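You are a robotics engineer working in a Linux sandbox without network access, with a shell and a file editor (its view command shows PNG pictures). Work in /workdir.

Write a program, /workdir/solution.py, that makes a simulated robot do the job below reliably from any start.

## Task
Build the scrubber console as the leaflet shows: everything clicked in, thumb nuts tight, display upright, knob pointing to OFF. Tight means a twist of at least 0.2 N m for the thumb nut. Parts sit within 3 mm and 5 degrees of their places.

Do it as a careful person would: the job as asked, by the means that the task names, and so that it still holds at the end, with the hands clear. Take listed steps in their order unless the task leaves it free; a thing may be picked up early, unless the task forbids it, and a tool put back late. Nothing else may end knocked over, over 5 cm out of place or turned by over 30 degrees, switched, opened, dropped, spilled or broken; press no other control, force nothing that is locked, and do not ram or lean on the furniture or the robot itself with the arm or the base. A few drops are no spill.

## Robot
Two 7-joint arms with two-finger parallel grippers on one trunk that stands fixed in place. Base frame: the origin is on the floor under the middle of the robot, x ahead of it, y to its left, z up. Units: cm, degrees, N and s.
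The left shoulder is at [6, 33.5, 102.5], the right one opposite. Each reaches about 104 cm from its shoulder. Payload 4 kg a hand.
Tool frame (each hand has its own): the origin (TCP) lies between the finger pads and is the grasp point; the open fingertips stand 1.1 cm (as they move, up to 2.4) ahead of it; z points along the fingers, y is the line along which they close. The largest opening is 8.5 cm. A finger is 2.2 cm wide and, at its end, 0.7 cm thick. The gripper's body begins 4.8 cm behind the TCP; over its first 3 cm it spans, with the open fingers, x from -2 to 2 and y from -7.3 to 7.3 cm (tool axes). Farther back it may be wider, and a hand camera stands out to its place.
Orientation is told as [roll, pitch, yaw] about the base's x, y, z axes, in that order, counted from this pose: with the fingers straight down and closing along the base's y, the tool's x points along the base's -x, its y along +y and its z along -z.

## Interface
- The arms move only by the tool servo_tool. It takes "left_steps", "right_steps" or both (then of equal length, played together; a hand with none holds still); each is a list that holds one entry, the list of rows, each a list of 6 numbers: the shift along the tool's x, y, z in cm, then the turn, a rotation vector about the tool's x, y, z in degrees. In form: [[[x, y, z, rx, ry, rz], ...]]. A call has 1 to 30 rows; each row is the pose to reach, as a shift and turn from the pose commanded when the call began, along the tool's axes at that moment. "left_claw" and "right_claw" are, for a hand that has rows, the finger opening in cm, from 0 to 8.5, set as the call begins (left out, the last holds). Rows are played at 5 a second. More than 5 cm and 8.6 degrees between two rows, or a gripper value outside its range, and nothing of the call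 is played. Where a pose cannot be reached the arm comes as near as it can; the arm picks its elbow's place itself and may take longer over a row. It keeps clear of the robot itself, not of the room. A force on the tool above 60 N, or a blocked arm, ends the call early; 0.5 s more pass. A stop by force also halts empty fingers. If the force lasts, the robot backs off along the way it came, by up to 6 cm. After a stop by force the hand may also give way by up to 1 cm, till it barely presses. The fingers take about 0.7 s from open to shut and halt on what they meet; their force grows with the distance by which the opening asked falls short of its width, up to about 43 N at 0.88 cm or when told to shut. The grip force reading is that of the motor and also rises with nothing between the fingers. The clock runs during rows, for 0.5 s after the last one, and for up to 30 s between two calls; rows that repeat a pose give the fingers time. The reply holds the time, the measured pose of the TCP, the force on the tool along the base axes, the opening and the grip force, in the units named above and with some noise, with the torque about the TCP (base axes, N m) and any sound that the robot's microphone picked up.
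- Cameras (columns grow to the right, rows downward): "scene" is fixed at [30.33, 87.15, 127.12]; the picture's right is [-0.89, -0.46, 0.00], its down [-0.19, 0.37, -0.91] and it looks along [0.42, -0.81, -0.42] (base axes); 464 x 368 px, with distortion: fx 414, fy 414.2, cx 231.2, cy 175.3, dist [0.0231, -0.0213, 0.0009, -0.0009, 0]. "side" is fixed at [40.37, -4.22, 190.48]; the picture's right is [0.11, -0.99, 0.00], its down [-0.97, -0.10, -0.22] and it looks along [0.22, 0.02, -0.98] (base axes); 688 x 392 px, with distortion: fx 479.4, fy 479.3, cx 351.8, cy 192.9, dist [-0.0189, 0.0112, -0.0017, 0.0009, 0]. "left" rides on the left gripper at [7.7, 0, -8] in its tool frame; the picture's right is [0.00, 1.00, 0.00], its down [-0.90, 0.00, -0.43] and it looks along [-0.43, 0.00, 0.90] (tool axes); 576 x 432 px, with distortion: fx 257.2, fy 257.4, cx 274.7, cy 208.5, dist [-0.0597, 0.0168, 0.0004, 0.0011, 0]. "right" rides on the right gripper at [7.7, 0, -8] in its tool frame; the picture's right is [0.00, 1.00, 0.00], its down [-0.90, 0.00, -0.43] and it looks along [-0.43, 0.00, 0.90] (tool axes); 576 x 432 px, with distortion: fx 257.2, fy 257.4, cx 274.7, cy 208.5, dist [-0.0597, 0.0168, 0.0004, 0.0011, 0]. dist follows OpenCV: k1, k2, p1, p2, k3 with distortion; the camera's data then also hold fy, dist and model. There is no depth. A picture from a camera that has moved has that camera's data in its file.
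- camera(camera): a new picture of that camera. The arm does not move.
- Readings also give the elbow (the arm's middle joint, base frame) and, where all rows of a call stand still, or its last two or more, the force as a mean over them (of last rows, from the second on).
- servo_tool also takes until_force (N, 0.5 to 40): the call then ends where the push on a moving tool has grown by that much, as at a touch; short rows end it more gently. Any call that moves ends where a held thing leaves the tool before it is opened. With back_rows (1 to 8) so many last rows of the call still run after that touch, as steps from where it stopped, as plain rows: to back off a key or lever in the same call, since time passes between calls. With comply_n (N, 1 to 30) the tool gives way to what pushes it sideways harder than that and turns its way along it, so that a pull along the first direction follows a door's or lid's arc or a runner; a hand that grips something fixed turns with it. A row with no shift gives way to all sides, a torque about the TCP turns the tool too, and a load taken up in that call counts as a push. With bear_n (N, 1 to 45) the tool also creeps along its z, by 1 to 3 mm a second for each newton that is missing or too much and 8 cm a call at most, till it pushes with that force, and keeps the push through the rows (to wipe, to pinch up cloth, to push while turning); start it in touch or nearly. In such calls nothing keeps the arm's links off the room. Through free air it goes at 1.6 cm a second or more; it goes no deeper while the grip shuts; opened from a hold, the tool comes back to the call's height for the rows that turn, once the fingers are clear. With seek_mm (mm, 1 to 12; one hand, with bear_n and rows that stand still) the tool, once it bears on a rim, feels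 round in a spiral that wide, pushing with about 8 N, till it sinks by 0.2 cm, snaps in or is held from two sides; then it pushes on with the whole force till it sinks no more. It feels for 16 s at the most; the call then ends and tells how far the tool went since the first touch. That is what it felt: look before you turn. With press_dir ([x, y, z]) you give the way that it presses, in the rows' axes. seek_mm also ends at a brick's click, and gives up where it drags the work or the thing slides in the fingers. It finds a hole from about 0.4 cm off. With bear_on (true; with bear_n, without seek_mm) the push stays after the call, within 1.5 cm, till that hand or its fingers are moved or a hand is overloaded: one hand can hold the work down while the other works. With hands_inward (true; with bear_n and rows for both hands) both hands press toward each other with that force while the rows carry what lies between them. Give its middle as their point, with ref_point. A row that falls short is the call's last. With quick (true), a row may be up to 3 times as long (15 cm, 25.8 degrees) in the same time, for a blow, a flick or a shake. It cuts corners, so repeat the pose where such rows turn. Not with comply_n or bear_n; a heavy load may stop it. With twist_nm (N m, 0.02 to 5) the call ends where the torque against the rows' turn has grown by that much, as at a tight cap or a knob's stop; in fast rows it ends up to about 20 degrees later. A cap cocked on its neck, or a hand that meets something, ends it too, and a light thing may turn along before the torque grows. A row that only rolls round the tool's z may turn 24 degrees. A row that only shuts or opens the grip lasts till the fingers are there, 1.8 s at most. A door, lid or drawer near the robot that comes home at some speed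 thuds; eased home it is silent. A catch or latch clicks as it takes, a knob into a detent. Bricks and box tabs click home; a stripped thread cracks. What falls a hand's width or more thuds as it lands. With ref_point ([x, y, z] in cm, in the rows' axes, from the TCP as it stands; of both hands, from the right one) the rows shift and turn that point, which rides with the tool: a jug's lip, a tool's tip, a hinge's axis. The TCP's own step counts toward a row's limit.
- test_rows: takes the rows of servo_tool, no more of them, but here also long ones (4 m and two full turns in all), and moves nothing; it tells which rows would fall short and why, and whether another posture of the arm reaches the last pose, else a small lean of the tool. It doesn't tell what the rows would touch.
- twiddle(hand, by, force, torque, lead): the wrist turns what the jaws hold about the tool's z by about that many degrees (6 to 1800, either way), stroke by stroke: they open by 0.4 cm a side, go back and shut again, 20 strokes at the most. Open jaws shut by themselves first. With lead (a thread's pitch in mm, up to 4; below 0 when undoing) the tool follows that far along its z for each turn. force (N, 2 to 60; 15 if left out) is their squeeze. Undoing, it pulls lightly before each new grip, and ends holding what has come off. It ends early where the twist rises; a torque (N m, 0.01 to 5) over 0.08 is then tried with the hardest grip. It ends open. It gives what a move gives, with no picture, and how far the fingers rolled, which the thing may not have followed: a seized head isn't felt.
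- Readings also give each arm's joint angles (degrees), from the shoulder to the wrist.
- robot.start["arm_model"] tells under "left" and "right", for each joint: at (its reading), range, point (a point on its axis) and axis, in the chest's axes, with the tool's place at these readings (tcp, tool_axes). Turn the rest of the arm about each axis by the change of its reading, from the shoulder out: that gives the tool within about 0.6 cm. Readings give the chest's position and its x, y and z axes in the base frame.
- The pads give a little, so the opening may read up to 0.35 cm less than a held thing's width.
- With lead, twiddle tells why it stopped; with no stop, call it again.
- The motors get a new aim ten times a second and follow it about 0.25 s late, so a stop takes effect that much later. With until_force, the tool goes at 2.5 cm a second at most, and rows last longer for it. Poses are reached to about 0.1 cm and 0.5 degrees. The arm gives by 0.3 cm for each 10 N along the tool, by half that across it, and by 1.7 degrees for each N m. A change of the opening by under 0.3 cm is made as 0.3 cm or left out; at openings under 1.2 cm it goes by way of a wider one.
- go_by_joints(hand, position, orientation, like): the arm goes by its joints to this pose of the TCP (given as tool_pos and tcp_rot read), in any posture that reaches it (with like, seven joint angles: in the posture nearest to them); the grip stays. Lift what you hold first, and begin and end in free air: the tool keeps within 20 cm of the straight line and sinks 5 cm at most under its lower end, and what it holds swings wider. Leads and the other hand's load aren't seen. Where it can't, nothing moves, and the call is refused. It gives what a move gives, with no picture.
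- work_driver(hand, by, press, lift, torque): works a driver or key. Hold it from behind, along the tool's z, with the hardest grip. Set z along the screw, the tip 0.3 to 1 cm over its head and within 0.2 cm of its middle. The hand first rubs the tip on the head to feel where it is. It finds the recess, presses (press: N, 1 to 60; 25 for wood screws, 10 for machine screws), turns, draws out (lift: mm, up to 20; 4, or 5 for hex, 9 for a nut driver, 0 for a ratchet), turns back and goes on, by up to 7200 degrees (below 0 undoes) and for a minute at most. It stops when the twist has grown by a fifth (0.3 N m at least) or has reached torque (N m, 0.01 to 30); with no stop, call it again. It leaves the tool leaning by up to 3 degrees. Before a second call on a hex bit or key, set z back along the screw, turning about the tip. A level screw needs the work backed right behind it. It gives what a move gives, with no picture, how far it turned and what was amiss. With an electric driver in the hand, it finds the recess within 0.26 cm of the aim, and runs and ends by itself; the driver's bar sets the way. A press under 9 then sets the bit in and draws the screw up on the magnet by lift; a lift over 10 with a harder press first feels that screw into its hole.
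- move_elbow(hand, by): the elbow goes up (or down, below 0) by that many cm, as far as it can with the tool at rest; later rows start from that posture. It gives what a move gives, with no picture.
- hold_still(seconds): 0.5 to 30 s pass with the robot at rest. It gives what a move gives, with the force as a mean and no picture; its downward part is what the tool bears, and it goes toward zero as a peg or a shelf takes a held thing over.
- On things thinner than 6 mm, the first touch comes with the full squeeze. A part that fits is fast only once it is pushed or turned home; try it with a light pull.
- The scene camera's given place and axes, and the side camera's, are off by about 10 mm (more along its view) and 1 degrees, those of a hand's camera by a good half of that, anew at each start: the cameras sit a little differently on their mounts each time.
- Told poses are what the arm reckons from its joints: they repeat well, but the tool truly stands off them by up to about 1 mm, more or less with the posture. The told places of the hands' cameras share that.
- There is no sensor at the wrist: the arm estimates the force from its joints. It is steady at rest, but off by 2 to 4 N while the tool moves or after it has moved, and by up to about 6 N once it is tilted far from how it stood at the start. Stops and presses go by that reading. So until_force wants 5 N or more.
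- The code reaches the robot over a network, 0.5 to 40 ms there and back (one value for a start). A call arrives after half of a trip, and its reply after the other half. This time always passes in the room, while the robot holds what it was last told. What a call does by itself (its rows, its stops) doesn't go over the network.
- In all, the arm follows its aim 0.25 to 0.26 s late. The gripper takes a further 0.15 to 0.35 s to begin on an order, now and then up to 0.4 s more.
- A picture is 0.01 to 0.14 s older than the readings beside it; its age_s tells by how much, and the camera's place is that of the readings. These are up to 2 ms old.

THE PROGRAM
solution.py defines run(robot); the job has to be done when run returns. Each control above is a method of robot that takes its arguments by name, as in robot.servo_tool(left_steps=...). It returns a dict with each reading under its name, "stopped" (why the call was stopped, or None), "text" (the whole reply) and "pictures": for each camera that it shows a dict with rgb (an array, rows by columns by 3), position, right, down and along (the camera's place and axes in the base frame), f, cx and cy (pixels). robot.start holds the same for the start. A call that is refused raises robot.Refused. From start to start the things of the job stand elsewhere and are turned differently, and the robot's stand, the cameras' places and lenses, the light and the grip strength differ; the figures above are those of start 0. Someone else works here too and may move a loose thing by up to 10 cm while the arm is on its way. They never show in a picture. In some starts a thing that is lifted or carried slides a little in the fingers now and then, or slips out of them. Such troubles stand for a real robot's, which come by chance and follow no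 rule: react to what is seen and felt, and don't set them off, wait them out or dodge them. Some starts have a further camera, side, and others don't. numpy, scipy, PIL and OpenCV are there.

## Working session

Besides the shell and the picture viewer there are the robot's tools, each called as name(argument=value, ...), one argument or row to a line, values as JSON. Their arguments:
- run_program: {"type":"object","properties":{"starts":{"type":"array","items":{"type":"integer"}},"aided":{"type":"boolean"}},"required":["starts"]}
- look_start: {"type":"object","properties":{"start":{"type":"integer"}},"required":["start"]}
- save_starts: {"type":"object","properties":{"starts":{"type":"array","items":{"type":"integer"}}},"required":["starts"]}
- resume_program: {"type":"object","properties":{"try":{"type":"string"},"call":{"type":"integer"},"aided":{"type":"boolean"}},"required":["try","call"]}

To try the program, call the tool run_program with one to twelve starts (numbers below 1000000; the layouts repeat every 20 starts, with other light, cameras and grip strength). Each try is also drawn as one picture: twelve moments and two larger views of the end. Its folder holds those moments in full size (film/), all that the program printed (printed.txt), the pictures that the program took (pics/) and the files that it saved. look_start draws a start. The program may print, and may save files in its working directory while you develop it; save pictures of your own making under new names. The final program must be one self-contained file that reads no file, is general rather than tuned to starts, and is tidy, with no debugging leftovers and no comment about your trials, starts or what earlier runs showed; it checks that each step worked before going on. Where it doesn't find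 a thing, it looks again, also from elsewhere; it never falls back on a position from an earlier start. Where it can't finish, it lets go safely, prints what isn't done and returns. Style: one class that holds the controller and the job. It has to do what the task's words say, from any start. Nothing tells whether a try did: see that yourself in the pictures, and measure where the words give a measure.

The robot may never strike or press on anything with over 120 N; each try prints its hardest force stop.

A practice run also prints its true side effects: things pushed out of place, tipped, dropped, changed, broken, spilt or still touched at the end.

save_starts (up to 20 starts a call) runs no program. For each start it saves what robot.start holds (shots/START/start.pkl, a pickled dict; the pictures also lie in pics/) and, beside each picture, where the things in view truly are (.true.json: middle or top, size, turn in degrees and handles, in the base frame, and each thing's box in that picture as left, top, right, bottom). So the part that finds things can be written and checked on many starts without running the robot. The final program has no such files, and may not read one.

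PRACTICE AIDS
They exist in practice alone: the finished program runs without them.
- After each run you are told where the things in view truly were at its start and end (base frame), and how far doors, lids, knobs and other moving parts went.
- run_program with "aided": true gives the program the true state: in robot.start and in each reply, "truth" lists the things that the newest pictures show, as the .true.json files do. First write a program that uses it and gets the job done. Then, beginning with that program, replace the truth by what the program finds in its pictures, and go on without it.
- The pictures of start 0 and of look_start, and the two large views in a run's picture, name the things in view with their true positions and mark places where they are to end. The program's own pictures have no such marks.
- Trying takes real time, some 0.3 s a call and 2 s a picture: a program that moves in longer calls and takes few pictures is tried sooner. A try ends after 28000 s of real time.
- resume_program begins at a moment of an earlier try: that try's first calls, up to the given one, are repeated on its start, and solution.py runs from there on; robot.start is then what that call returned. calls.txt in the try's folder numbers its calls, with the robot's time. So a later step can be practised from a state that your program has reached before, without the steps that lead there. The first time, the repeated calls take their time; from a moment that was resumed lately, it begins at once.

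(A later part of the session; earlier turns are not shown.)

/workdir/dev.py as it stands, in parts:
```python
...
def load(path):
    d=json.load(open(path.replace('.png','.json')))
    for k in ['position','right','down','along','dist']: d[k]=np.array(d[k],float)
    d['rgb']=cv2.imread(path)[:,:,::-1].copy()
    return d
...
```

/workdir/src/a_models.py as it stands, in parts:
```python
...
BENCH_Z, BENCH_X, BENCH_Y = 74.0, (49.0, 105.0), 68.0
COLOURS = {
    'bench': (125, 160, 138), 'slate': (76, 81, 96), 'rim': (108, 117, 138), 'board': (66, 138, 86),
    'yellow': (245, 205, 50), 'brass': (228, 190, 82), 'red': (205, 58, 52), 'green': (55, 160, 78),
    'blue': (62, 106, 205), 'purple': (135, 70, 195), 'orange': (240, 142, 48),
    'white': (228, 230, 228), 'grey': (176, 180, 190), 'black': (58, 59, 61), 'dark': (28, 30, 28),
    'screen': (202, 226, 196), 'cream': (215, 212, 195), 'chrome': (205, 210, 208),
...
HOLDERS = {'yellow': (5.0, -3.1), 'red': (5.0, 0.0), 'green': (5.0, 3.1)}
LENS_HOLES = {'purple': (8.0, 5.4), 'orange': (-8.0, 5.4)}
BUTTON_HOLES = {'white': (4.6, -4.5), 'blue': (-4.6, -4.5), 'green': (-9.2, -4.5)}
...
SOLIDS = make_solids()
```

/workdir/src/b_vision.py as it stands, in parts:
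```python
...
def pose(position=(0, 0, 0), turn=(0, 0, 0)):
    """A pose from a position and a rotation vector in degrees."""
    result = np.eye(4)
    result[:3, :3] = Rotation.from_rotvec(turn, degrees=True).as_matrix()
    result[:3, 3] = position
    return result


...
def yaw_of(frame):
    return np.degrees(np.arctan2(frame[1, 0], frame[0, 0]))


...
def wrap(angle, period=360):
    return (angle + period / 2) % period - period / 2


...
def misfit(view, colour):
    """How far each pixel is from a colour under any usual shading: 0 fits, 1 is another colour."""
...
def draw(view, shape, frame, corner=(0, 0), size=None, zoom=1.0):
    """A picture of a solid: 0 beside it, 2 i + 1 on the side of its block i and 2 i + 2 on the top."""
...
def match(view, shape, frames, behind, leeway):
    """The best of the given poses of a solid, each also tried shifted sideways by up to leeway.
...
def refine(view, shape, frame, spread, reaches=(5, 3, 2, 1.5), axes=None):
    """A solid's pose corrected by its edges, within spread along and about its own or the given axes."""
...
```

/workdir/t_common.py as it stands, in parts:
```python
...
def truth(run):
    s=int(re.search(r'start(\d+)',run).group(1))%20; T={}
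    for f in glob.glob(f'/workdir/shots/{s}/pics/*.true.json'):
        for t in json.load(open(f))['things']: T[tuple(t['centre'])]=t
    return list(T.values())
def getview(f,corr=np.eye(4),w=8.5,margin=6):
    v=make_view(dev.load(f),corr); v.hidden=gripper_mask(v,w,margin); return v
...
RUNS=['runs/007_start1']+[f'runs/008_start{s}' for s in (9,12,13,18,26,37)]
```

```bash
cd /workdir && cat src/b_vision.py
```

```text
# ---------------------------------------------------------------- poses

def pose(position=(0, 0, 0), turn=(0, 0, 0)):
    """A pose from a position and a rotation vector in degrees."""
    result = np.eye(4)
    result[:3, :3] = Rotation.from_rotvec(turn, degrees=True).as_matrix()
    result[:3, 3] = position
    return result


def shifted(frame, shift):
    """The pose moved along the base axes."""
    return pose(shift) @ frame


def carry(frame, points):
    return np.asarray(points, float) @ frame[:3, :3].T + frame[:3, 3]


def inverse(frame):
    return np.linalg.inv(frame)


def turn_of(frame):
    return Rotation.from_matrix(frame[:3, :3]).as_rotvec(degrees=True)


def yaw_of(frame):
    return np.degrees(np.arctan2(frame[1, 0], frame[0, 0]))


def lean_of(frame):
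    return np.degrees(np.arccos(np.clip(frame[2, 2], -1, 1)))


def wrap(angle, period=360):
    return (angle + period / 2) % period - period / 2


# ---------------------------------------------------------------- pictures

def make_view(picture, correction):
    """A picture with its camera's pose, its colours scaled so that the bench has its usual one."""
    told = np.eye(4)
    told[:3, :3] = Rotation.from_matrix(np.array([picture[k] for k in ('right', 'down', 'along')]).T).as_matrix()
    told[:3, 3] = picture['position']
    rgb = picture['rgb'].astype(np.float32)
    r, g, b = rgb[::3, ::3].reshape(-1, 3).T
    bench = (g > 1.12 * r) & (g < 1.5 * r) & (g > 1.03 * b) & (g > 90)
    if bench.mean() > 0.03:
        rgb *= np.array(COLOURS['bench'], np.float32) / [np.median(c[bench]) for c in (r, g, b)]
    lens = np.array([[picture['f'], 0, picture['cx']], [0, picture.get('fy', picture['f']), picture['cy']], [0, 0, 1]])
    return Record(rgb=cv2.GaussianBlur(rgb, (0, 0), 0.6), told=told, frame=told @ correction, lens=lens,
                  dist=np.array(picture.get('dist', np.zeros(5)), float), shape=rgb.shape[:2],
                  hidden=np.zeros(rgb.shape[:2], np.uint8), misfits={})


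def project(view, points, frame=None):
    """The pixels of points given in the base frame, as seen from the view's pose or another."""
    frame = view.frame if frame is None else frame
    local = (np.reshape(points, (-1, 3)) - frame[:3, 3]) @ frame[:3, :3]
    x, y = np.clip(local[:, :2] / np.maximum(local[:, 2:], 0.5), -3, 3).T
    k1, k2, p1, p2, k3 = view.dist
    r2 = np.minimum(x * x + y * y, 3)
    gain = 1 + r2 * (k1 + r2 * (k2 + r2 * k3))
    bent = np.c_[x * gain + 2 * p1 * x * y + p2 * (r2 + 2 * x * x), y * gain + p1 * (r2 + 2 * y * y) + 2 * p2 * x * y]
    return bent * np.diag(view.lens)[:2] + view.lens[:2, 2]


def back_project(view, pixel, z):
    """The point at height z that a pixel shows."""
    x, y = cv2.undistortPoints(np.array([[pixel]], float), view.lens, view.dist)[0, 0]
    ray = view.frame[:3, :3] @ (x, y, 1)
    return view.frame[:3, 3] + ray * (z - view.frame[2, 3]) / min(ray[2], -0.05)


def pixels_per_cm(view, point):
    return view.lens[0, 0] / max(carry(inverse(view.frame), point)[2], 3)


def misfit(view, colour):
    """How far each pixel is from a colour under any usual shading: 0 fits, 1 is another colour."""
    if colour not in view.misfits:
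        tint = np.array(COLOURS[colour], np.float32)
        low, high = {'bench': (0.55, 1.15), 'white': (0.85, 1.3), 'screen': (0.85, 1.3), 'chrome': (0.45, 1.3),
                     'dark': (0.0, 2.2), 'black': (0.3, 1.5), 'slate': (0.55, 1.5), 'rim': (0.45, 1.2),
                     'grey': (0.55, 1.12)}.get(colour, (0.5, 1.25))
        shade = np.clip(view.rgb @ (tint / (tint @ tint)), low, high)
        off = np.linalg.norm(view.rgb - shade[..., None] * tint, axis=2)
        room = np.linalg.norm(view.rgb, axis=2) * (0.09 if colour == 'bench' else 0.2) + 6
        view.misfits[colour] = np.minimum(off / room, 1)
    return view.misfits[colour]


def fill(image, pixels, value):
    cv2.fillConvexPoly(image, cv2.convexHull(np.round(pixels * 16).astype(np.int32)), int(value), shift=4)


def draw(view, shape, frame, corner=(0, 0), size=None, zoom=1.0):
    """A picture of a solid: 0 beside it, 2 i + 1 on the side of its block i and 2 i + 2 on the top."""
    image = np.zeros(view.shape if size is None else size, np.uint8)
    eye = carry(inverse(frame), view.frame[:3, 3])
    order = list(enumerate(shape.blocks))
    for i, b in order if eye[2] > shape.size[2] / 2 else order[::-1]:
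        pixels = (project(view, carry(frame, np.r_[b.foot, b.top])) - corner) * zoom
        if b.z1 > b.z0:
            fill(image, pixels, 2 * i + 1)
        if eye[2] > b.z1:
            fill(image, pixels[len(b.foot):], 2 * i + 2)
    return image


def cut(image, corner, size):
    """A part of an image, with zeros where it reaches over the border."""
    move = np.float32([[1, 0, -corner[0]], [0, 1, -corner[1]]])
    return cv2.warpAffine(image, move, (int(size[1]), int(size[0])), flags=cv2.INTER_NEAREST)


def grow(mask, by):
    return cv2.dilate(mask.astype(np.uint8), cv2.getStructuringElement(cv2.MORPH_ELLIPSE, (2 * int(by) + 1,) * 2)) > 0


def match(view, shape, frames, behind, leeway):
    """The best of the given poses of a solid, each also tried shifted sideways by up to leeway.

    Behind is each pixel's misfit to what would be seen without the solid. The result tells the
    pose, the area that it explains, and the shares that fit, that lie clear around it and are seen.
    """
    seen = (view.hidden == 0).astype(np.float32)
    gains = {c: (behind - misfit(view, c)) * seen for c in {b.colour for b in shape.blocks}}
    middle = carry(frames[0], (0, 0, shape.size[2] / 2))
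    scale = pixels_per_cm(view, middle)
    step = max(1, int(shape.radius * scale / 40))
    pad = int(leeway * scale / step) + 1
    outline = np.vstack([project(view, carry(f, shape.corners)) for f in frames])
    corner = np.floor(outline.min(0)).astype(int) - 8
    size = (np.ceil(outline.max(0) + 8 - corner)[::-1] // step + 1).astype(int)
    if max(size) > 400:
        return None
    wide = (size + 2 * pad) * step

    def window(image):
        return cv2.resize(cut(image, corner - pad * step, wide), tuple(wide[::-1] // step),
                          interpolation=cv2.INTER_AREA)
    gains = {c: window(g) for c, g in gains.items()}
    best = None
    for frame in frames:
        image = draw(view, shape, frame, corner + (step - 1) / 2, size, 1 / step)
        total = 0
        for colour, gain in gains.items():
            of_colour = np.array([0] + [b.colour == colour for b in shape.blocks for _ in 'st'], np.float32)
            total = total + cv2.matchTemplate(gain, of_colour[image], cv2.TM_CCORR)
        _, top, _, at = cv2.minMaxLoc(total)
        if best is None or top > best[0]:
            best = top, at, frame, image > 0
    top, (u, v), frame, body = best
    seen, clear = (window(a)[v:v + size[0], u:u + size[1]] for a in (seen, (1 - behind) * seen))
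    halo = grow(body, 0.45 * scale / step + 1) & ~grow(body, 0.1 * scale / step + 1)
    middle = carry(frame, (0, 0, shape.size[2] / 2))
    shift = back_project(view, project(view, middle)[0] + (np.array([u, v]) - pad) * step, middle[2]) - middle
    return Record(frame=shifted(frame, shift), area=top * (step / scale) ** 2, fit=top / max(seen[body].sum(), 1),
                  clear=clear[halo].sum() / max(seen[halo].sum(), 1), seen=seen[body].sum() / max(body.sum(), 1))


def patches(view, shape, behind, z):
    """Points at height z where enough of a solid's main colour is seen to be that solid."""
    mask = (misfit(view, shape.colour) < behind - 0.3) & (view.hidden == 0)
    width = np.sqrt(shape.size[0] * shape.size[1]) * view.lens[0, 0] / max(view.frame[2, 3] - z, 8)
    step = max(1, int(width / 10))
    share = cv2.resize(mask.astype(np.float32), None, fx=1 / step, fy=1 / step, interpolation=cv2.INTER_AREA)
    share = cv2.GaussianBlur(share, (0, 0), 0.4 * width / step, borderType=cv2.BORDER_CONSTANT)
    peaks = (share == cv2.dilate(share, np.ones((5, 5)))) & (share > 0.1)
    return [back_project(view, (np.array([u, v]) + 0.5) * step, z) for v, u in np.argwhere(peaks)]


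def candidates(view, kind, behind):
    """Where a part of this kind may stand on the bench in a view."""
    shape = SOLIDS[kind]
    yaws = np.arange(0, shape.symmetry or 1, 6 if shape.radius > 4 else 15)
    found = []
    for x, y, _ in patches(view, shape, behind, BENCH_Z + 0.8 * shape.size[2]):
        if BENCH_X[0] < x < BENCH_X[1] and abs(y) < BENCH_Y:
            frames = [pose((x, y, BENCH_Z), (0, 0, yaw)) for yaw in yaws]
            found.append(match(view, shape, frames, behind, 1.0 + 0.25 * shape.radius))
    return [Record(kind=kind, **vars(m)) for m in found if m]


def find_edges(view, shape, frame, camera, reach):
    """For each sharp edge point of a solid that is in sight, where the picture shows that edge."""
    view = Record(**{**vars(view), 'frame': camera})
    points = carry(frame, shape.points)
    at = project(view, points)
    along = project(view, points + 0.01 * np.cross((0, 0, 1), shape.normals) @ frame[:3, :3].T) - at
    normal = along[:, ::-1] * (1, -1) / (np.linalg.norm(along, axis=1, keepdims=True) + 1e-9)
    normal *= np.sign(np.sum((project(view, points + 0.01 * shape.normals @ frame[:3, :3].T) - at) * normal, 1))[:, None]

    def sample(image, offsets, way=cv2.INTER_NEAREST, zoom=1, border=0):
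        where = ((at[:, None] + np.asarray(offsets)[None, :, None] * normal[:, None]) * zoom).astype(np.float32)
        return cv2.remap(image, where[..., 0], where[..., 1], way, borderValue=border)
    inner, outer = sample(draw(view, shape, frame, size=np.array(view.shape) * 2, zoom=2), (-1, 1), zoom=2).T.astype(int)
    visible = ((inner - 1) // 2 == shape.owner) & (outer < inner)
    visible &= sample(view.hidden, (-2, 0, 2), border=1).max(1) == 0

    offsets = np.arange(-reach - 1, reach + 1.01, 0.25)
    profile = sample(view.rgb, offsets, cv2.INTER_CUBIC)
    tints = np.array([(0, 0, 0)] + [np.array(COLOURS[b.colour]) * k for b in shape.blocks for k in (0.6, 1.0)])
    contrast = np.where(outer[:, None] > 0, tints[outer], profile[:, -4:].mean(1)) - tints[inner]
    visible &= np.linalg.norm(contrast, axis=1) > 25
    contrast /= np.linalg.norm(contrast, axis=1, keepdims=True) + 1e-9
    level = np.einsum('nsc,nc->ns', profile, contrast)
    slope, offsets = level[:, 4:] - level[:, :-4], offsets[2:-2]
    peak = (slope[:, 1:-1] >= slope[:, :-2]) & (slope[:, 1:-1] >= slope[:, 2:])
    k = np.argmax(peak * slope[:, 1:-1] * np.exp(-0.5 * (offsets[1:-1] / reach) ** 2), axis=1) + 1
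    a, b, c = (slope[np.arange(len(k)), k + i] for i in (-1, 0, 1))
    found = visible & (b >= a) & (b >= c) & (b > 5)
    offset = offsets[k] + 0.125 * (a - c) / np.minimum(a - 2 * b + c, -1e-6)
    return Record(points=shape.points[found], pixels=(at + offset[:, None] * normal)[found], normals=normal[found],
                  expected=visible.sum())


def fit_edges(views, shape, place, spread, reaches):
    """Least squares fit of a solid's edges to some views.

    Place(x, view) gives the poses of the solid and the camera for the unknowns x, which are
    expected within spread of 0. Returns x and the share of the edges that lie where they should.
    """
    spread = np.asarray(spread, float)
    x = np.zeros(len(spread))
    for reach in reaches:
        edges = [find_edges(view, shape, *place(x, view), reach) for view in views]

        def misses(at):
            rows = []
            for view, e in zip(views, edges):
                frame, camera = place(at, view)
                rows.append(np.sum((project(view, carry(frame, e.points), camera) - e.pixels) * e.normals, 1))
            return np.concatenate(rows)
        miss = misses(x)
        slopes = np.array([(misses(x + d) - miss) * 1e3 for d in np.diag(spread) * 1e-3]).T
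        step = np.zeros(len(x))
        for width in (1.0, 0.6, 0.35, 0.25):
            weights = 1 / (1 + ((miss + slopes @ step) / (width * reach)) ** 2)
            weighted = slopes.T * weights
            step = -np.linalg.solve(weighted @ slopes + np.eye(len(x)), weighted @ miss + x / spread)
        x = x + step * spread
    return x, np.sum(abs(misses(x)) < 0.8) / max(sum(e.expected for e in edges), 12)


def refine(view, shape, frame, spread, reaches=(5, 3, 2, 1.5), axes=None):
    """A solid's pose corrected by its edges, within spread along and about its own or the given axes."""
    pivot = pose(carry(frame, (0, 0, shape.size[2])))
    pivot[:3, :3] = (frame if axes is None else axes)[:3, :3]
    local = inverse(pivot) @ frame

    def place(x, seen):
        return pivot @ pose(x[:3], x[3:]) @ local, seen.frame
    x, share = fit_edges([view], shape, place, spread, reaches)
    return place(x, view)[0], share


def calibrate(views, housing, correction):
    """The camera's error on its mount and the housing's pose, from several views of the housing."""
    def place(x, view):
        return housing @ pose(x[6:9], x[9:]), view.told @ correction @ pose(x[:3], x[3:6])
    x, share = fit_edges(views, SOLIDS['housing'], place, [0.3] * 3 + [0.5] * 3 + [1, 1, 0.3, 0.03, 0.03, 2],
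                         (7, 5, 3, 2, 1.5, 1.5))
    return correction @ pose(x[:3], x[3:6]), housing @ pose(x[6:9], x[9:]), share


# ---------------------------------------------------------------- the gripper

CAMERA_ON_TOOL = np.array([[0, -0.902, -0.432, 7.7], [1, 0, 0, 0], [0, -0.432, 0.902, -8.0], [0, 0, 0, 1]])
WRIST_BACK, ARM_LENGTH = 31.0, 73.5


def fingertip(width):
    """How far the fingertips stand ahead of the TCP at an opening."""
    return np.sqrt(5.68 ** 2 - (width / 2 - 0.544) ** 2) - 3.2


def gripper_boxes(width):
    """The gripper as convex pieces, each the corners of two rectangles in the tool's frame."""
    tip, y = fingertip(width), width / 2
    finger = [(tip, 1.1, y, y + 0.75), (tip - 2.2, 1.1, y, y + 1.2), (tip - 3.8, 1.1, y, y + 2.0)]
    links = [(tip - 3.8, 2.0, y, y + 2.4), (tip - 5.0, 2.0, y, y + 3.2), (-8.0, 2.0, 0.5, 6.9)]
    pieces = [[(x * w, side * b, z) for z, w, *bounds in pair for x in (-1, 1) for b in bounds]
              for side in (-1, 1) for chain in (finger, links) for pair in zip(chain, chain[1:])]
    palm = [(x * w, b * h, z) for z, w, h in ((-4.8, 2.0, 2.0), (-8.0, 3.8, 3.8)) for x in (-1, 1) for b in (-1, 1)]
    return np.array(pieces + [palm])


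def gripper_mask(view, width, margin):
    tool = view.told @ inverse(CAMERA_ON_TOOL)
    mask = np.zeros(view.shape, np.uint8)
    for piece in gripper_boxes(width):
        fill(mask, project(view, carry(tool, piece)), 1)
    return grow(mask, margin).astype(np.uint8)
```

```bash
cd /workdir && cat base.py ex5.py t_common.py t_cal.py t_det.py
```

```text
import numpy as np, cv2
from scipy.spatial.transform import Rotation as Rot
R0 = np.diag([-1., 1., -1.])
def rpy(r, p, y):
    return Rot.from_euler('xyz', [r, p, y], degrees=True).as_matrix() @ R0
class Base:
    def __init__(self, robot):
        self.robot = robot
        self.last = robot.start
        self.cmd = {h: self.pose(h) for h in ('left', 'right')}
    def pose(self, h):
        return np.array(self.last[h + '_tool_pos'], float), rpy(*self.last[h + '_tcp_rot'])
    def rows(self, h, p, R, step=4.0, turn=8.0):
        p0, Ra = self.cmd[h]
        d = Ra.T @ (np.asarray(p, float) - p0)
        w = Rot.from_matrix(Ra.T @ R).as_rotvec(degrees=True)
        n = max(1, int(np.ceil(max(np.linalg.norm(d) / step, np.linalg.norm(w) / turn))))
        return [list(np.r_[d, w] * (i + 1) / n) for i in range(n)]
    def move(self, h, p, R=None, claw=None, step=4.0, turn=8.0, hold=0, **kw):
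        R = self.cmd[h][1] if R is None else R
        rows = self.rows(h, p, R, step, turn)
        if len(rows) + hold > 30:
            p0, Ra = self.cmd[h]; m = np.array(rows[len(rows) // 2])
            self.move(h, p0 + Ra @ m[:3], Ra @ Rot.from_rotvec(m[3:], degrees=True).as_matrix(), claw, step, turn, **kw)
            return self.move(h, p, R, claw, step, turn, hold, **kw)
        rows += [rows[-1]] * hold
        a = {h + '_steps': [[[float(v) for v in r] for r in rows]]}
        if claw is not None: a[h + '_claw'] = float(claw)
        self.last = self.robot.servo_tool(**a, **kw)
        if self.last['stopped'] or kw:
            self.cmd[h] = self.pose(h)
        else:
            self.cmd[h] = (np.array(p, float), R)
            e = np.linalg.norm(self.pose(h)[0] - p)
            if e > 0.5: print('short', h, p, self.pose(h)[0]); self.cmd[h] = self.pose(h)
        return self.last
    def shot(self, h):
        self.last = self.robot.camera(camera=h)
        return self.last['pictures'][h]
def att(head, tilt, roll=0):
    return Rot.from_euler('ZYX', [head, -tilt, roll], degrees=True).as_matrix() @ np.diag([1., -1., -1.])
CAMP = np.array([7.7, 0, -8.]); CAMA = np.array([-0.432, 0, 0.902])
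def view(b, h, target, dist, R):
    p = np.array(target, float) - R @ CAMA * dist - R @ CAMP
    b.move(h, p, R, hold=1)
    return b.shot(h)
def flip(b, h):
    p = b.cmd[h][0]
    k = 1 if h == 'left' else -1
    b.move(h, p, rpy(0, 0, 90 * k)); b.move(h, p, rpy(0, 0, 179.9 * k))
import pickle, os
def cam_at(b, h, c, R):
    p = np.array(c, float) - R @ CAMP
    b.move(h, p, R, hold=2, step=4.5, turn=8.4)
    return b.shot(h)
def run(robot):
    b = Base(robot); out = []
    truth = robot.start['truth']
    print(os.getcwd(), os.path.exists('/workdir/NOTES.md'), type(truth), len(truth))
    for h, s in (('left', 1), ('right', -1)):
        b.move(h, [50, 40 * s, 102]); flip(b, h)
    for h, s in (('left', 1), ('right', -1)):
        for c, hd, t in (((60, 38, 106), 0, 25.5), ((78, 38, 106), 0, 25.5), ((60, 14, 106), 0, 25.5),
                         ((73, 0, 100), 10, 25.5), ((76, 3, 96), -70, 25.5), ((66, 3, 104), -20, 45), ((78, 6, 99), -25, 12)):
            cam_at(b, h, [c[0], c[1] * s, c[2]], att(hd * s, t))
        for t in sorted(truth, key=lambda t: t['centre'][1] * s):
            c = t['centre']
            if c[1] * s > 0 and t['size'][0] < 12:
                cam_at(b, h, [c[0] - 0.5, c[1], 92.5], att(0, 25.5))
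            elif c[1] * s > 0:
                cam_at(b, h, [c[0] - 3, c[1], 95], att(t['yaw'] + 90, 25.5))
        b.move(h, [50, 45 * s, 100], att(0, 25))
import json,glob,re,sys,time
exec(open('/workdir/src/a_models.py').read()+open('/workdir/src/b_vision.py').read())
import dev
def truth(run):
    s=int(re.search(r'start(\d+)',run).group(1))%20; T={}
    for f in glob.glob(f'/workdir/shots/{s}/pics/*.true.json'):
        for t in json.load(open(f))['things']: T[tuple(t['centre'])]=t
    return list(T.values())
def getview(f,corr=np.eye(4),w=8.5,margin=6):
    v=make_view(dev.load(f),corr); v.hidden=gripper_mask(v,w,margin); return v
def overlay(v,items,sc=1):
    im=np.clip(v.rgb,0,255).astype(np.uint8)[:,:,::-1].copy(); im=cv2.resize(im,None,fx=sc,fy=sc,interpolation=cv2.INTER_CUBIC)
    for c in cv2.findContours(cv2.resize(v.hidden,None,fx=sc,fy=sc),cv2.RETR_LIST,cv2.CHAIN_APPROX_NONE)[0]: cv2.polylines(im,[c],True,(255,255,0))
    for k,fr in items:
        e=find_edges(v,SOLIDS[k],fr,v.frame,1.5)
        for u in project(v,carry(fr,e.points)): cv2.circle(im,tuple(((u+.5)*sc-.5).round().astype(int)),max(1,sc//3),(255,0,255),-1)
    return im
RUNS=['runs/007_start1']+[f'runs/008_start{s}' for s in (9,12,13,18,26,37)]
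from t_common import *
import pickle
out={};ims=[]
for r in RUNS:
  for h in ('left','right'):
    t0=time.time()
    fs=sorted(glob.glob(f'{r}/pics/*_{h}.png'))[4:8]
    corr=np.eye(4); V=[]; H=None; sh=SOLIDS['housing']
    for f in fs:
        v=getview(f,corr,margin=20 if H is None else 12); bg=misfit(v,'bench')
        if H is None:
            c=[match(v,sh,[pose([*p[:2],BENCH_Z],(0,0,y)) for y in range(-135,-44,3)],bg,4) for p in patches(v,sh,bg,BENCH_Z+5)]
            m=max((a for a in c if a),key=lambda a:a.area); H=m.frame
            H,s=refine(v,sh,H,(1,1,.5,.1,.1,2),(8,5,3,2))
            print(len(c),round(m.area),round(m.fit,2),round(m.clear,2),round(m.seen,2),H[:3,3].round(2),round(s,2),end=' | ')
        else:
            m=match(v,sh,[H],bg,2.5); G,s=refine(v,sh,m.frame,(1,1,.5,.5,.5,1),(8,5,3,2))
            print(round(s,2),end=' ')
            H0=H
        V.append(v)
        v.found=H if len(V)==1 else G
    # initial guess from per-view poses
    from scipy.optimize import least_squares
    C=sh.corners[:8]; np.set_printoptions(suppress=True)
    def res(x):
        return np.concatenate([(carry(v.told@pose(x[:3],x[3:6])@inverse(v.frame)@v.found,C)-carry(H@pose(x[6:9],x[9:]),C)).ravel() for v in V]+[x/np.array([.5]*3+[.7]*3+[1,1,.5,.03,.03,2])*.1])
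    x=least_squares(res,np.zeros(12)).x
    corr,H,s=calibrate(V,H@pose(x[6:9],x[9:]),pose(x[:3],x[3:6]))
    print(r[5:],h,corr[:3,3].round(2),turn_of(corr).round(2),H[:3,3].round(3),yaw_of(H).round(2),round(lean_of(H),2),round(s,2),round(time.time()-t0,1))
    out[r,h]=(corr,H)
    if r==RUNS[1]:
        for f in fs: ims.append(overlay(getview(f,corr),[('housing',H)]))
pickle.dump(out,open('cals.pkl','wb'))
cv2.imwrite('v/a.png',np.vstack([np.hstack(ims[:3]),np.hstack(ims[4:7])]))
from t_common import *
import pickle,collections
np.set_printoptions(suppress=True,precision=2)
cals=pickle.load(open('cals.pkl','rb'))
NM={'board':'relay board','fascia':'console fascia','relay':'plug-in relay','nut':'thumb nut','display':'hour display','stop button':'stop button'}
def tname(k): return NM.get(k) or {'fuse':'cartridge fuse','lens':'signal lens','button':'push button','knob':'knob'}[k.split()[-1]]
good=collections.defaultdict(list);bad=collections.defaultdict(list)
for r in RUNS[:int(sys.argv[1])]:
  T=truth(r); t0=time.time()
  for h in ('left','right'):
    corr,H=cals[r,h]
    for f in sorted(glob.glob(f'{r}/pics/*_{h}.png'))[1:4]:
        v=getview(f,corr); bg=misfit(v,'bench')
        v.hidden|=grow(draw(v,SOLIDS['housing'],H),3).astype(np.uint8)
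        for k in SOLIDS:
            if k=='housing': continue
            for m in candidates(v,k,bg):
                if m.seen<0.6: continue
                d=[(np.linalg.norm(np.array(t['centre'][:2])-m.frame[:2,3]),t) for t in T]
                e,t=min(d,key=lambda a:a[0])
                ok=(e<0.8 and t['name']==tname(k)) or (k=='knob' and m.frame[1,3]<-43 and e>3)
                (good if ok else bad)[k].append((m.fit,m.clear,m.area,e if k!='knob' else 0,abs(wrap(yaw_of(m.frame)-t['yaw'],SOLIDS[k].symmetry or 1)),t['name'] if e<2 else tuple(m.frame[:2,3].round().tolist())))
  print(r,time.time()-t0)
for k in good:
    g=np.array([a[:5] for a in good[k]]); print(k,len(g),'min',g[:,:3].min(0),'med',np.median(g[:,:3],0),'err',g[:,3:].max(0))
    print('     bad',[(np.array(a[:3]).round(2).tolist(),a[5]) for a in sorted(bad[k],key=lambda a:-min(a[0],a[1]))[:3]])
```

View /workdir/start0/pics/000_side.png

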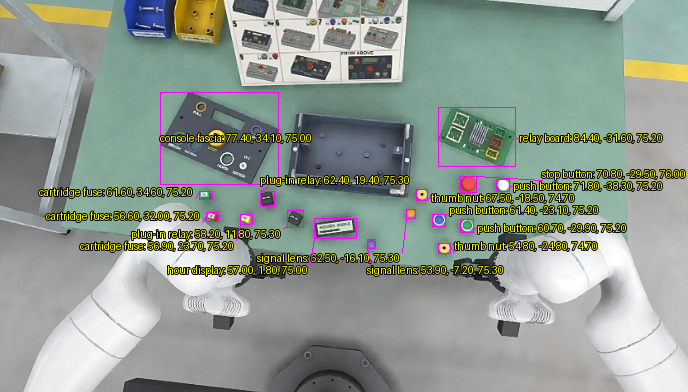

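```bash
cd /workdir && cat mont.py dev.py && ls runs/008_start9/pics | head -50 && python mont.py v/m.png 3 1 0 $(ls runs/008_start9/pics/*_left.png | sed -n 2,4p) $(ls runs/008_start9/pics/*_right.png | sed -n 2,4p); cat runs/008_start9/calls.txt | head -20
```

```text
import sys,cv2,numpy as np
# usage: mont.py out cols scale rot files...
out,cols,sc,rot=sys.argv[1],int(sys.argv[2]),float(sys.argv[3]),int(sys.argv[4])
ims=[]
for f in sys.argv[5:]:
    im=cv2.imread(f)
    if rot: im=im[::-1,::-1].copy()
    im=cv2.resize(im,None,fx=sc,fy=sc,interpolation=cv2.INTER_CUBIC if sc>1 else cv2.INTER_AREA)
    cv2.putText(im,'/'.join(f.split('/')[-3::2]) if 'runs' in f else f.split('/')[-1],(4,14),0,0.45,(0,255,255),1)
    ims.append(im)
H=max(i.shape[0] for i in ims);W=max(i.shape[1] for i in ims)
ims=[cv2.copyMakeBorder(i,0,H-i.shape[0],0,W-i.shape[1],0) for i in ims]
while len(ims)%cols: ims.append(np.zeros_like(ims[0]))
cv2.imwrite(out,np.vstack([np.hstack(ims[i:i+cols]) for i in range(0,len(ims),cols)]))
import numpy as np, cv2, json, pickle, glob
def load(path):
    d=json.load(open(path.replace('.png','.json')))
    for k in ['position','right','down','along','dist']: d[k]=np.array(d[k],float)
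    d['rgb']=cv2.imread(path)[:,:,::-1].copy()
    return d
def KR(p):
    K=np.array([[p['f'],0,p['cx']],[0,p['fy'],p['cy']],[0,0,1.]])
    R=np.array([p['right'],p['down'],p['along']]); u,s,vt=np.linalg.svd(R); R=u@vt
    return K,R
def proj(p,X):
    K,R=KR(p); X=np.asarray(X,float).reshape(-1,3)
    c=(X-p['position'])@R.T
    x=c[:,0]/c[:,2]; y=c[:,1]/c[:,2]; r2=x*x+y*y; k1,k2,p1,p2,k3=p['dist']
    f=1+k1*r2+k2*r2*r2+k3*r2**3
    xd=x*f+2*p1*x*y+p2*(r2+2*x*x); yd=y*f+p1*(r2+2*y*y)+2*p2*x*y
    return np.c_[K[0,0]*xd+K[0,2],K[1,1]*yd+K[1,2]]
def ray(p,uv):
    K,R=KR(p); n=cv2.undistortPoints(np.asarray(uv,float).reshape(-1,1,2),K,p['dist']).reshape(-1,2)
    return np.c_[n,np.ones(len(n))]@R
def onz(p,uv,z):
    d=ray(p,uv); t=(z-p['position'][2])/d[:,2]; return p['position']+d*t[:,None]
000_left.json
000_left.png
000_right.json
000_right.png
000_scene.json
000_scene.png
000_side.json
000_side.png
010_left.json
010_left.png
013_left.json
013_left.png
015_left.json
015_left.png
017_left.json
017_left.png
020_left.json
020_left.png
022_left.json
022_left.png
024_left.json
024_left.png
027_left.json
027_left.png
029_left.json
029_left.png
031_left.json
031_left.png
033_left.json
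033_left.png
036_left.json
036_left.png
038_left.json
038_left.png
042_right.json
042_right.png
044_right.json
044_right.png
046_right.json
046_right.png
049_right.json
049_right.png
051_right.json
051_right.png
054_right.json
054_right.png
056_right.json
056_right.png
058_right.json
058_right.png
1 2.4 s servo_tool
2 6.1 s servo_tool
3 9.1 s servo_tool
4 11.0 s servo_tool
5 13.9 s servo_tool
6 16.9 s servo_tool
7 18.6 s servo_tool
8 18.7 s camera
9 20.4 s servo_tool
10 20.5 s camera
11 22.8 s servo_tool
12 22.9 s camera
13 24.8 s servo_tool
14 24.9 s camera
15 27.8 s servo_tool
16 27.9 s camera
17 30.2 s servo_tool
18 30.3 s camera
19 32.4 s servo_tool
20 32.5 s camera
```

View /workdir/v/m.png

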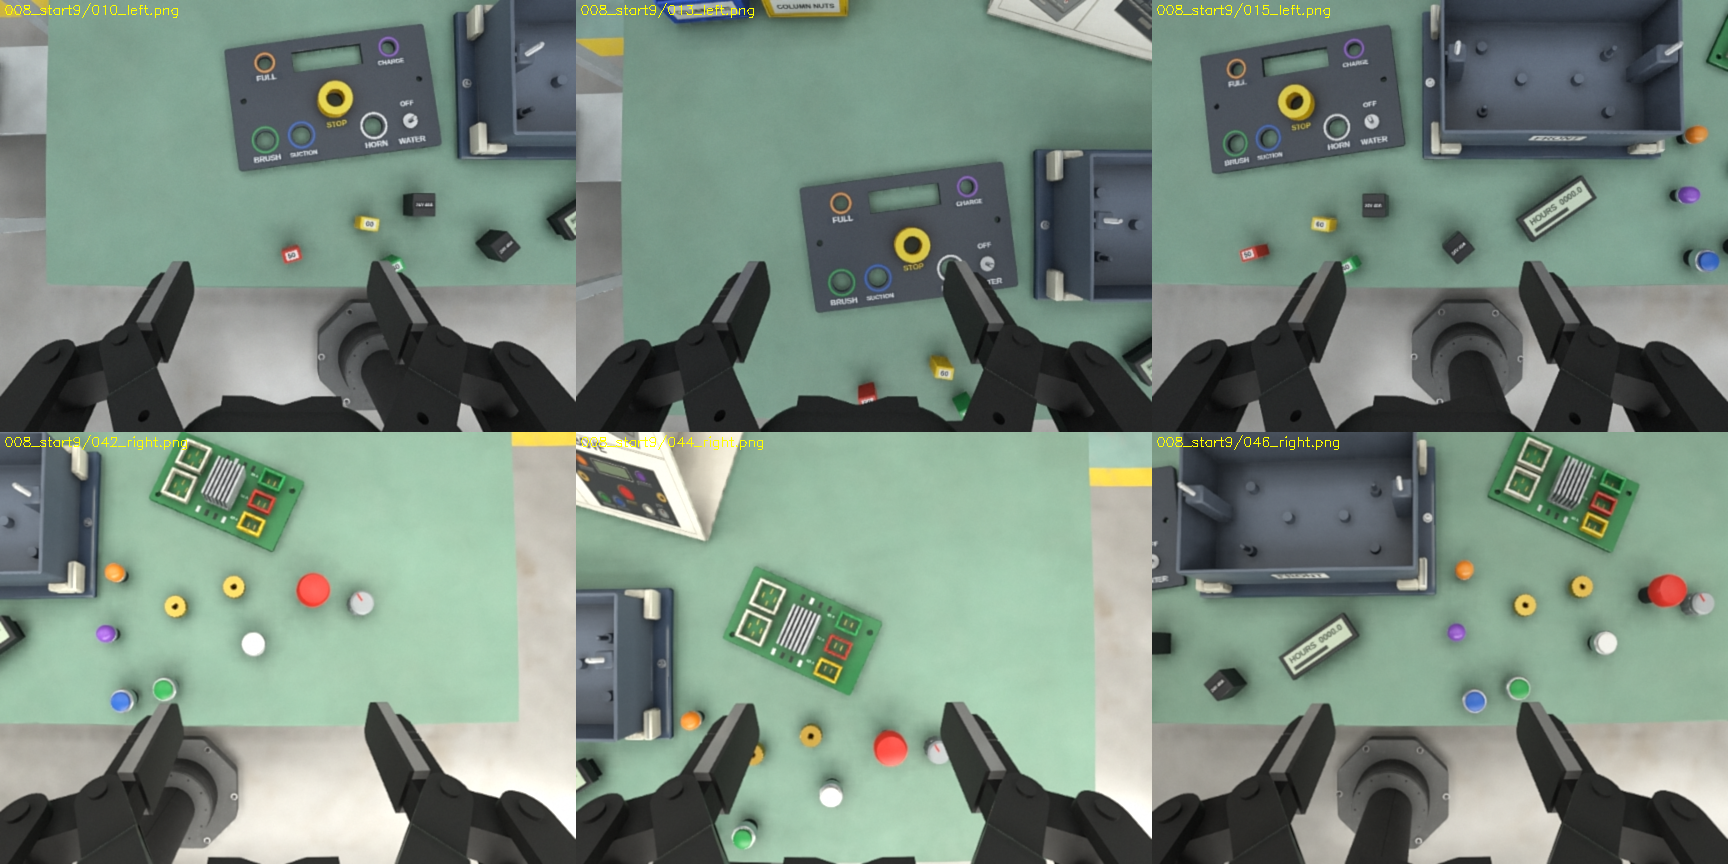

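```bash
cd /workdir && python mont.py v/m.png 4 0.75 0 $(ls runs/008_start9/pics/*_left.png | sed -n 9,12p) $(ls runs/008_start9/pics/*_right.png | sed -n 9,16p)
```

```text
(no output)
```

View /workdir/v/m.png

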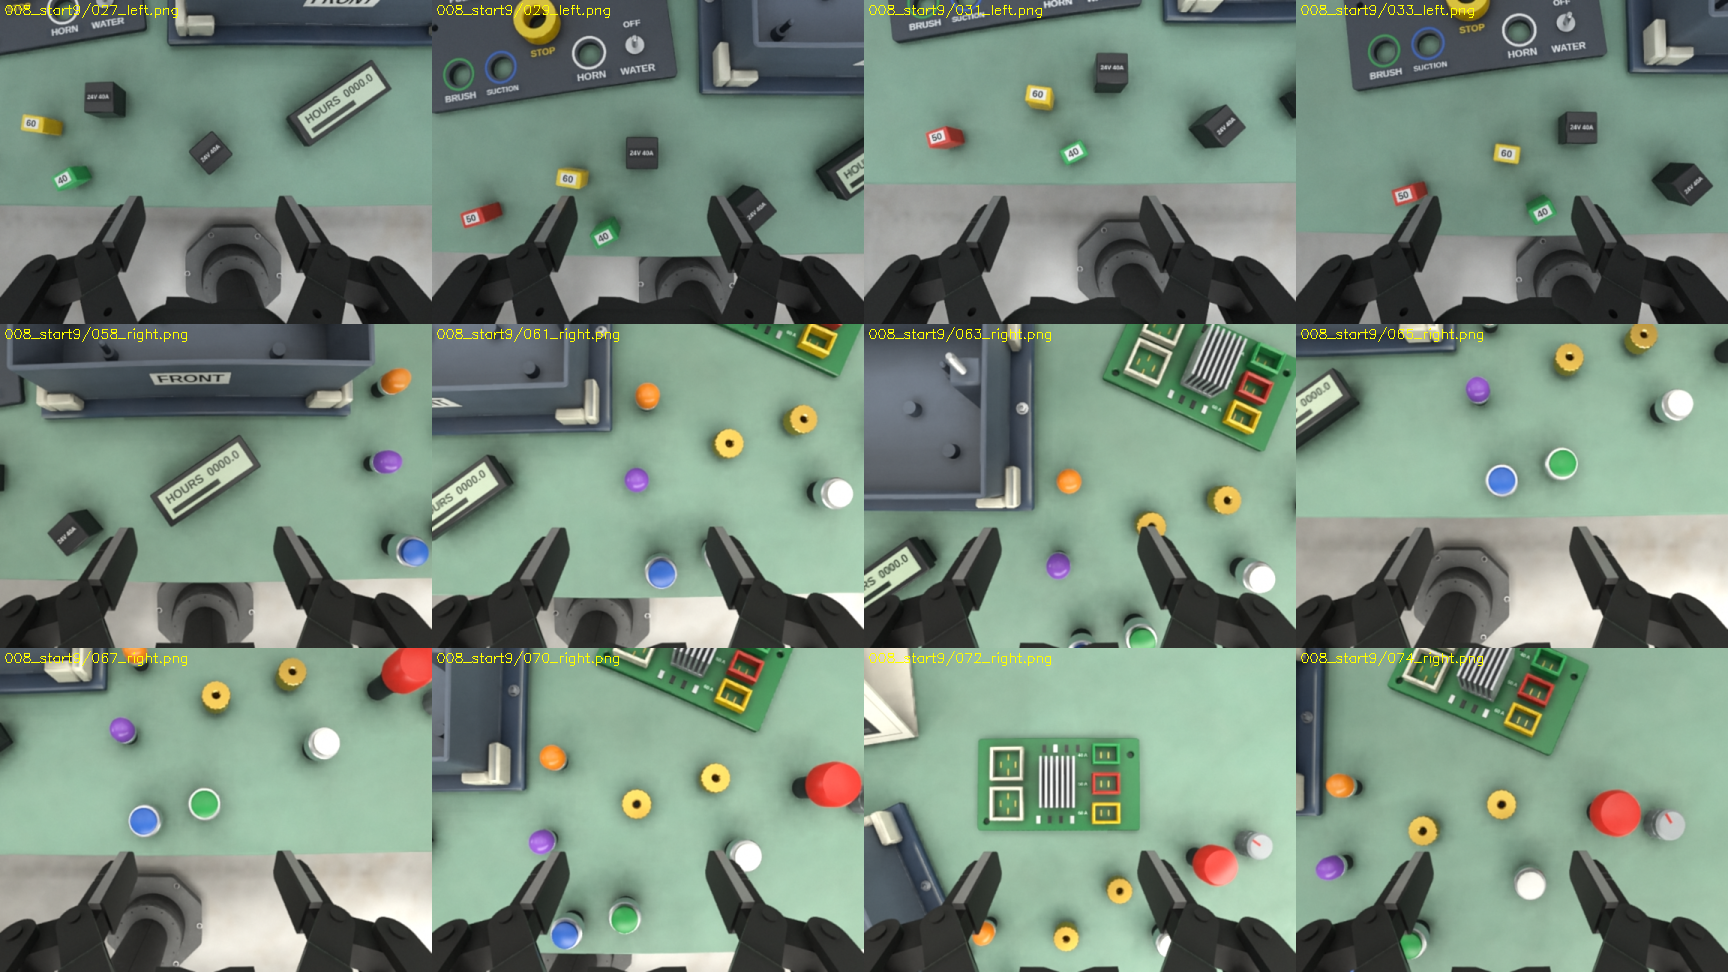

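```bash
cd /workdir && cat > t_close.py <<'EOF'
from t_common import *
import pickle,collections
np.set_printoptions(suppress=True,precision=2,linewidth=200)
cals=pickle.load(open('cals.pkl','rb'))
K={'relay board':['board'],'console fascia':['fascia'],'plug-in relay':['relay'],'thumb nut':['nut'],'hour display':['display'],'stop button':['stop button'],
 'cartridge fuse':[c+' fuse' for c in HOLDERS],'signal lens':[c+' lens' for c in LENS_HOLES],'push button':[c+' button' for c in BUTTON_HOLES]}
res=collections.defaultdict(list); col=collections.defaultdict(list)
for r in RUNS:
  T=truth(r)
  for h,s in (('left',1),('right',-1)):
    corr,H=cals[r,h]
    ts=[t for t in sorted(T,key=lambda t:t['centre'][1]*s) if t['centre'][1]*s>0]
    for f,t in zip(sorted(glob.glob(f'{r}/pics/*_{h}.png'))[8:],ts):
        v=getview(f,corr); bg=misfit(v,'bench')
        ms=[(match(v,SOLIDS[k],[pose([*t['centre'][:2],BENCH_Z],(0,0,t['yaw']))],bg,1),k) for k in K[t['name']]]
        m,k=max(ms,key=lambda a:a[0].area)
        if m.fit<0.1: print('none',r,k,m.fit); continue
        sh=SOLIDS[k]
        F,sc=refine(v,sh,m.frame,(.3,.3,.02,.05,.05,8 if sh.symmetry else .01),axes=np.eye(4))
        res[k].append([*(F[:2,3]-t['centre'][:2]),wrap(yaw_of(F)-t['yaw']) if sh.symmetry else 0,sc,m.fit,m.clear,np.linalg.norm(F[:2,3]-m.frame[:2,3])])
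        im=draw(v,sh,F)
        for i,b in enumerate(sh.blocks):
            mk=cv2.erode((im==2*i+2).astype(np.uint8),np.ones((3,3)))>0
            if mk.sum()>8: col[k,b.colour].append(np.median(v.rgb[mk],0))
for k,a in res.items():
    a=np.array(a); print(f'{k:14}',len(a),'mean',a[:,:3].mean(0),'maxabs',abs(a[:,:3]).max(0),'min share/fit/clear',a[:,3:6].min(0),'shift',a[:,6].max().round(2))
for k,a in col.items():
    a=np.array(a); print(k,np.median(a,0).round(),a.min(0).round(),a.max(0).round(),COLOURS[k[1]])
EOF
time python t_close.py
```

```text
none runs/008_start13 relay -0.8979594
none runs/008_start37 display -0.45212156
display        6 mean [-0.06 -0.    0.01] maxabs [0.15 0.15 0.3 ] min share/fit/clear [0.83 0.48 0.94] shift 0.05
relay          13 mean [-0.04  0.02 -0.02] maxabs [0.17 0.1  0.77] min share/fit/clear [1.   0.64 0.93] shift 0.06
yellow fuse    7 mean [-0.04  0.03 -0.1 ] maxabs [0.22 0.08 0.79] min share/fit/clear [0.96 0.4  0.88] shift 0.06
green fuse     7 mean [-0.04  0.03 -0.08] maxabs [0.2  0.08 0.58] min share/fit/clear [0.95 0.45 0.9 ] shift 0.04
fascia         7 mean [-0.02  0.05 -0.11] maxabs [0.2  0.1  0.45] min share/fit/clear [0.92 0.28 0.95] shift 0.11
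red fuse       7 mean [-0.02  0.02 -0.11] maxabs [0.17 0.05 0.65] min share/fit/clear [0.95 0.32 0.92] shift 0.04
orange lens    7 mean [-0.02 -0.02  0.  ] maxabs [0.13 0.13 0.  ] min share/fit/clear [0.   0.41 0.92] shift 0.0
purple lens    7 mean [-0.03  0.01  0.  ] maxabs [0.13 0.07 0.  ] min share/fit/clear [0.   0.48 0.92] shift 0.0
nut            14 mean [-0.04 -0.03  0.  ] maxabs [0.11 0.13 0.  ] min share/fit/clear [0.62 0.46 0.92] shift 0.05
blue button    7 mean [-0.03 -0.04  0.  ] maxabs [0.08 0.17 0.  ] min share/fit/clear [0.5  0.55 0.92] shift 0.04
board          7 mean [-0.02 -0.02  0.08] maxabs [0.08 0.1  0.49] min share/fit/clear [0.92 0.31 0.95] shift 0.11
green button   7 mean [-0.03 -0.03  0.  ] maxabs [0.07 0.14 0.  ] min share/fit/clear [0.5  0.51 0.93] shift 0.04
stop button    7 mean [-0.04 -0.05  0.  ] maxabs [0.13 0.13 0.  ] min share/fit/clear [0.   0.56 0.95] shift 0.0
white button   7 mean [-0.02 -0.09  0.  ] maxabs [0.11 0.21 0.  ] min share/fit/clear [0.19 0.79 0.94] shift 0.13
('display', 'black') [69. 74. 71.] [67. 72. 67.] [78. 87. 80.] (58, 59, 61)
('display', 'screen') [191. 213. 183.] [187. 209. 179.] [197. 219. 187.] (202, 226, 196)
('relay', 'black') [66. 70. 68.] [63. 68. 66.] [69. 72. 70.] (58, 59, 61)
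('relay', 'grey') [140. 144. 140.] [131. 136. 130.] [145. 149. 144.] (176, 180, 190)
('yellow fuse', 'yellow') [233. 213.  75.] [214. 205.  68.] [239. 215.  83.] (245, 205, 50)
('yellow fuse', 'white') [240. 238. 205.] [215. 220. 197.] [250. 248. 214.] (228, 230, 228)
('yellow fuse', 'grey') [151. 155. 149.] [145. 148. 142.] [155. 158. 153.] (176, 180, 190)
('green fuse', 'green') [ 77. 178. 106.] [ 77. 173. 104.] [ 80. 182. 109.] (55, 160, 78)
('green fuse', 'white') [223. 239. 219.] [207. 222. 203.] [229. 249. 226.] (228, 230, 228)
('green fuse', 'grey') [143. 149. 144.] [130. 135. 129.] [147. 152. 147.] (176, 180, 190)
('fascia', 'slate') [77. 89. 88.] [72. 81. 70.] [ 83. 100.  95.] (76, 81, 96)
('fascia', 'bench') [107. 137. 118.] [104. 135. 116.] [111. 143. 123.] (125, 160, 138)
('fascia', 'purple') [139. 107. 180.] [136. 105. 174.] [149. 116. 191.] (135, 70, 195)
('fascia', 'orange') [210. 154.  95.] [200. 149.  92.] [219. 161. 102.] (240, 142, 48)
('fascia', 'white') [229. 233. 220.] [210. 216. 206.] [239. 242. 231.] (228, 230, 228)
('fascia', 'blue') [ 78. 112. 173.] [ 76. 109. 169.] [ 81. 114. 177.] (62, 106, 205)
('fascia', 'green') [ 81. 158. 103.] [ 78. 151.  99.] [ 87. 160. 108.] (55, 160, 78)
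('fascia', 'grey') [201. 208. 200.] [194. 202. 198.] [217. 223. 217.] (176, 180, 190)
('fascia', 'yellow') [238. 218.  73.] [217. 213.  68.] [249. 220.  83.] (245, 205, 50)
('fascia', 'dark') [54. 57. 43.] [52. 57. 42.] [56. 59. 44.] (28, 30, 28)
('red fuse', 'red') [200.  86.  75.] [193.  84.  73.] [208.  87.  76.] (205, 58, 52)
('red fuse', 'white') [232. 216. 209.] [208. 207. 195.] [246. 236. 223.] (228, 230, 228)
('red fuse', 'grey') [146. 150. 145.] [142. 147. 142.] [147. 153. 149.] (176, 180, 190)
('orange lens', 'orange') [231. 156.  73.] [197. 152.  69.] [246. 164.  80.] (240, 142, 48)
('purple lens', 'purple') [146. 101. 196.] [144.  99. 193.] [150. 103. 203.] (135, 70, 195)
('nut', 'brass') [218. 192.  88.] [188. 186.  85.] [227. 199.  96.] (228, 190, 82)
('nut', 'dark') [33. 27. 15.] [31. 21. 10.] [36. 31. 20.] (28, 30, 28)
('blue button', 'chrome') [173. 187. 181.] [168. 183. 178.] [182. 194. 186.] (205, 210, 208)
('blue button', 'blue') [ 70. 114. 194.] [ 67. 112. 193.] [ 72. 120. 200.] (62, 106, 205)
('board', 'board') [ 70. 103.  70.] [55. 83. 56.] [ 81. 123.  84.] (66, 138, 86)
('board', 'dark') [41. 62. 48.] [35. 56. 43.] [49. 73. 56.] (28, 30, 28)
('board', 'cream') [201. 208. 185.] [184. 195. 174.] [206. 214. 193.] (215, 212, 195)
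('board', 'yellow') [203. 183.  60.] [191. 181.  53.] [211. 193.  70.] (245, 205, 50)
('board', 'red') [172.  75.  62.] [167.  68.  57.] [177.  80.  67.] (205, 58, 52)
('board', 'green') [ 66. 153.  91.] [ 63. 148.  86.] [ 68. 157.  93.] (55, 160, 78)
('board', 'black') [72. 76. 76.] [55. 59. 59.] [76. 81. 82.] (58, 59, 61)
('board', 'white') [184. 195. 190.] [179. 186. 180.] [195. 207. 201.] (228, 230, 228)
('green button', 'chrome') [174. 186. 177.] [167. 182. 172.] [179. 191. 180.] (205, 210, 208)
('green button', 'green') [ 66. 163.  89.] [ 65. 160.  88.] [ 68. 169.  94.] (55, 160, 78)
('stop button', 'red') [204.  75.  66.] [199.  73.  65.] [210.  76.  68.] (205, 58, 52)
('white button', 'chrome') [177. 190. 180.] [168. 180. 172.] [190. 197. 189.] (205, 210, 208)
('white button', 'white') [214. 215. 213.] [194. 207. 199.] [232. 237. 226.] (228, 230, 228)
real	0m27.290s
user	0m26.259s
sys	0m0.987s
```

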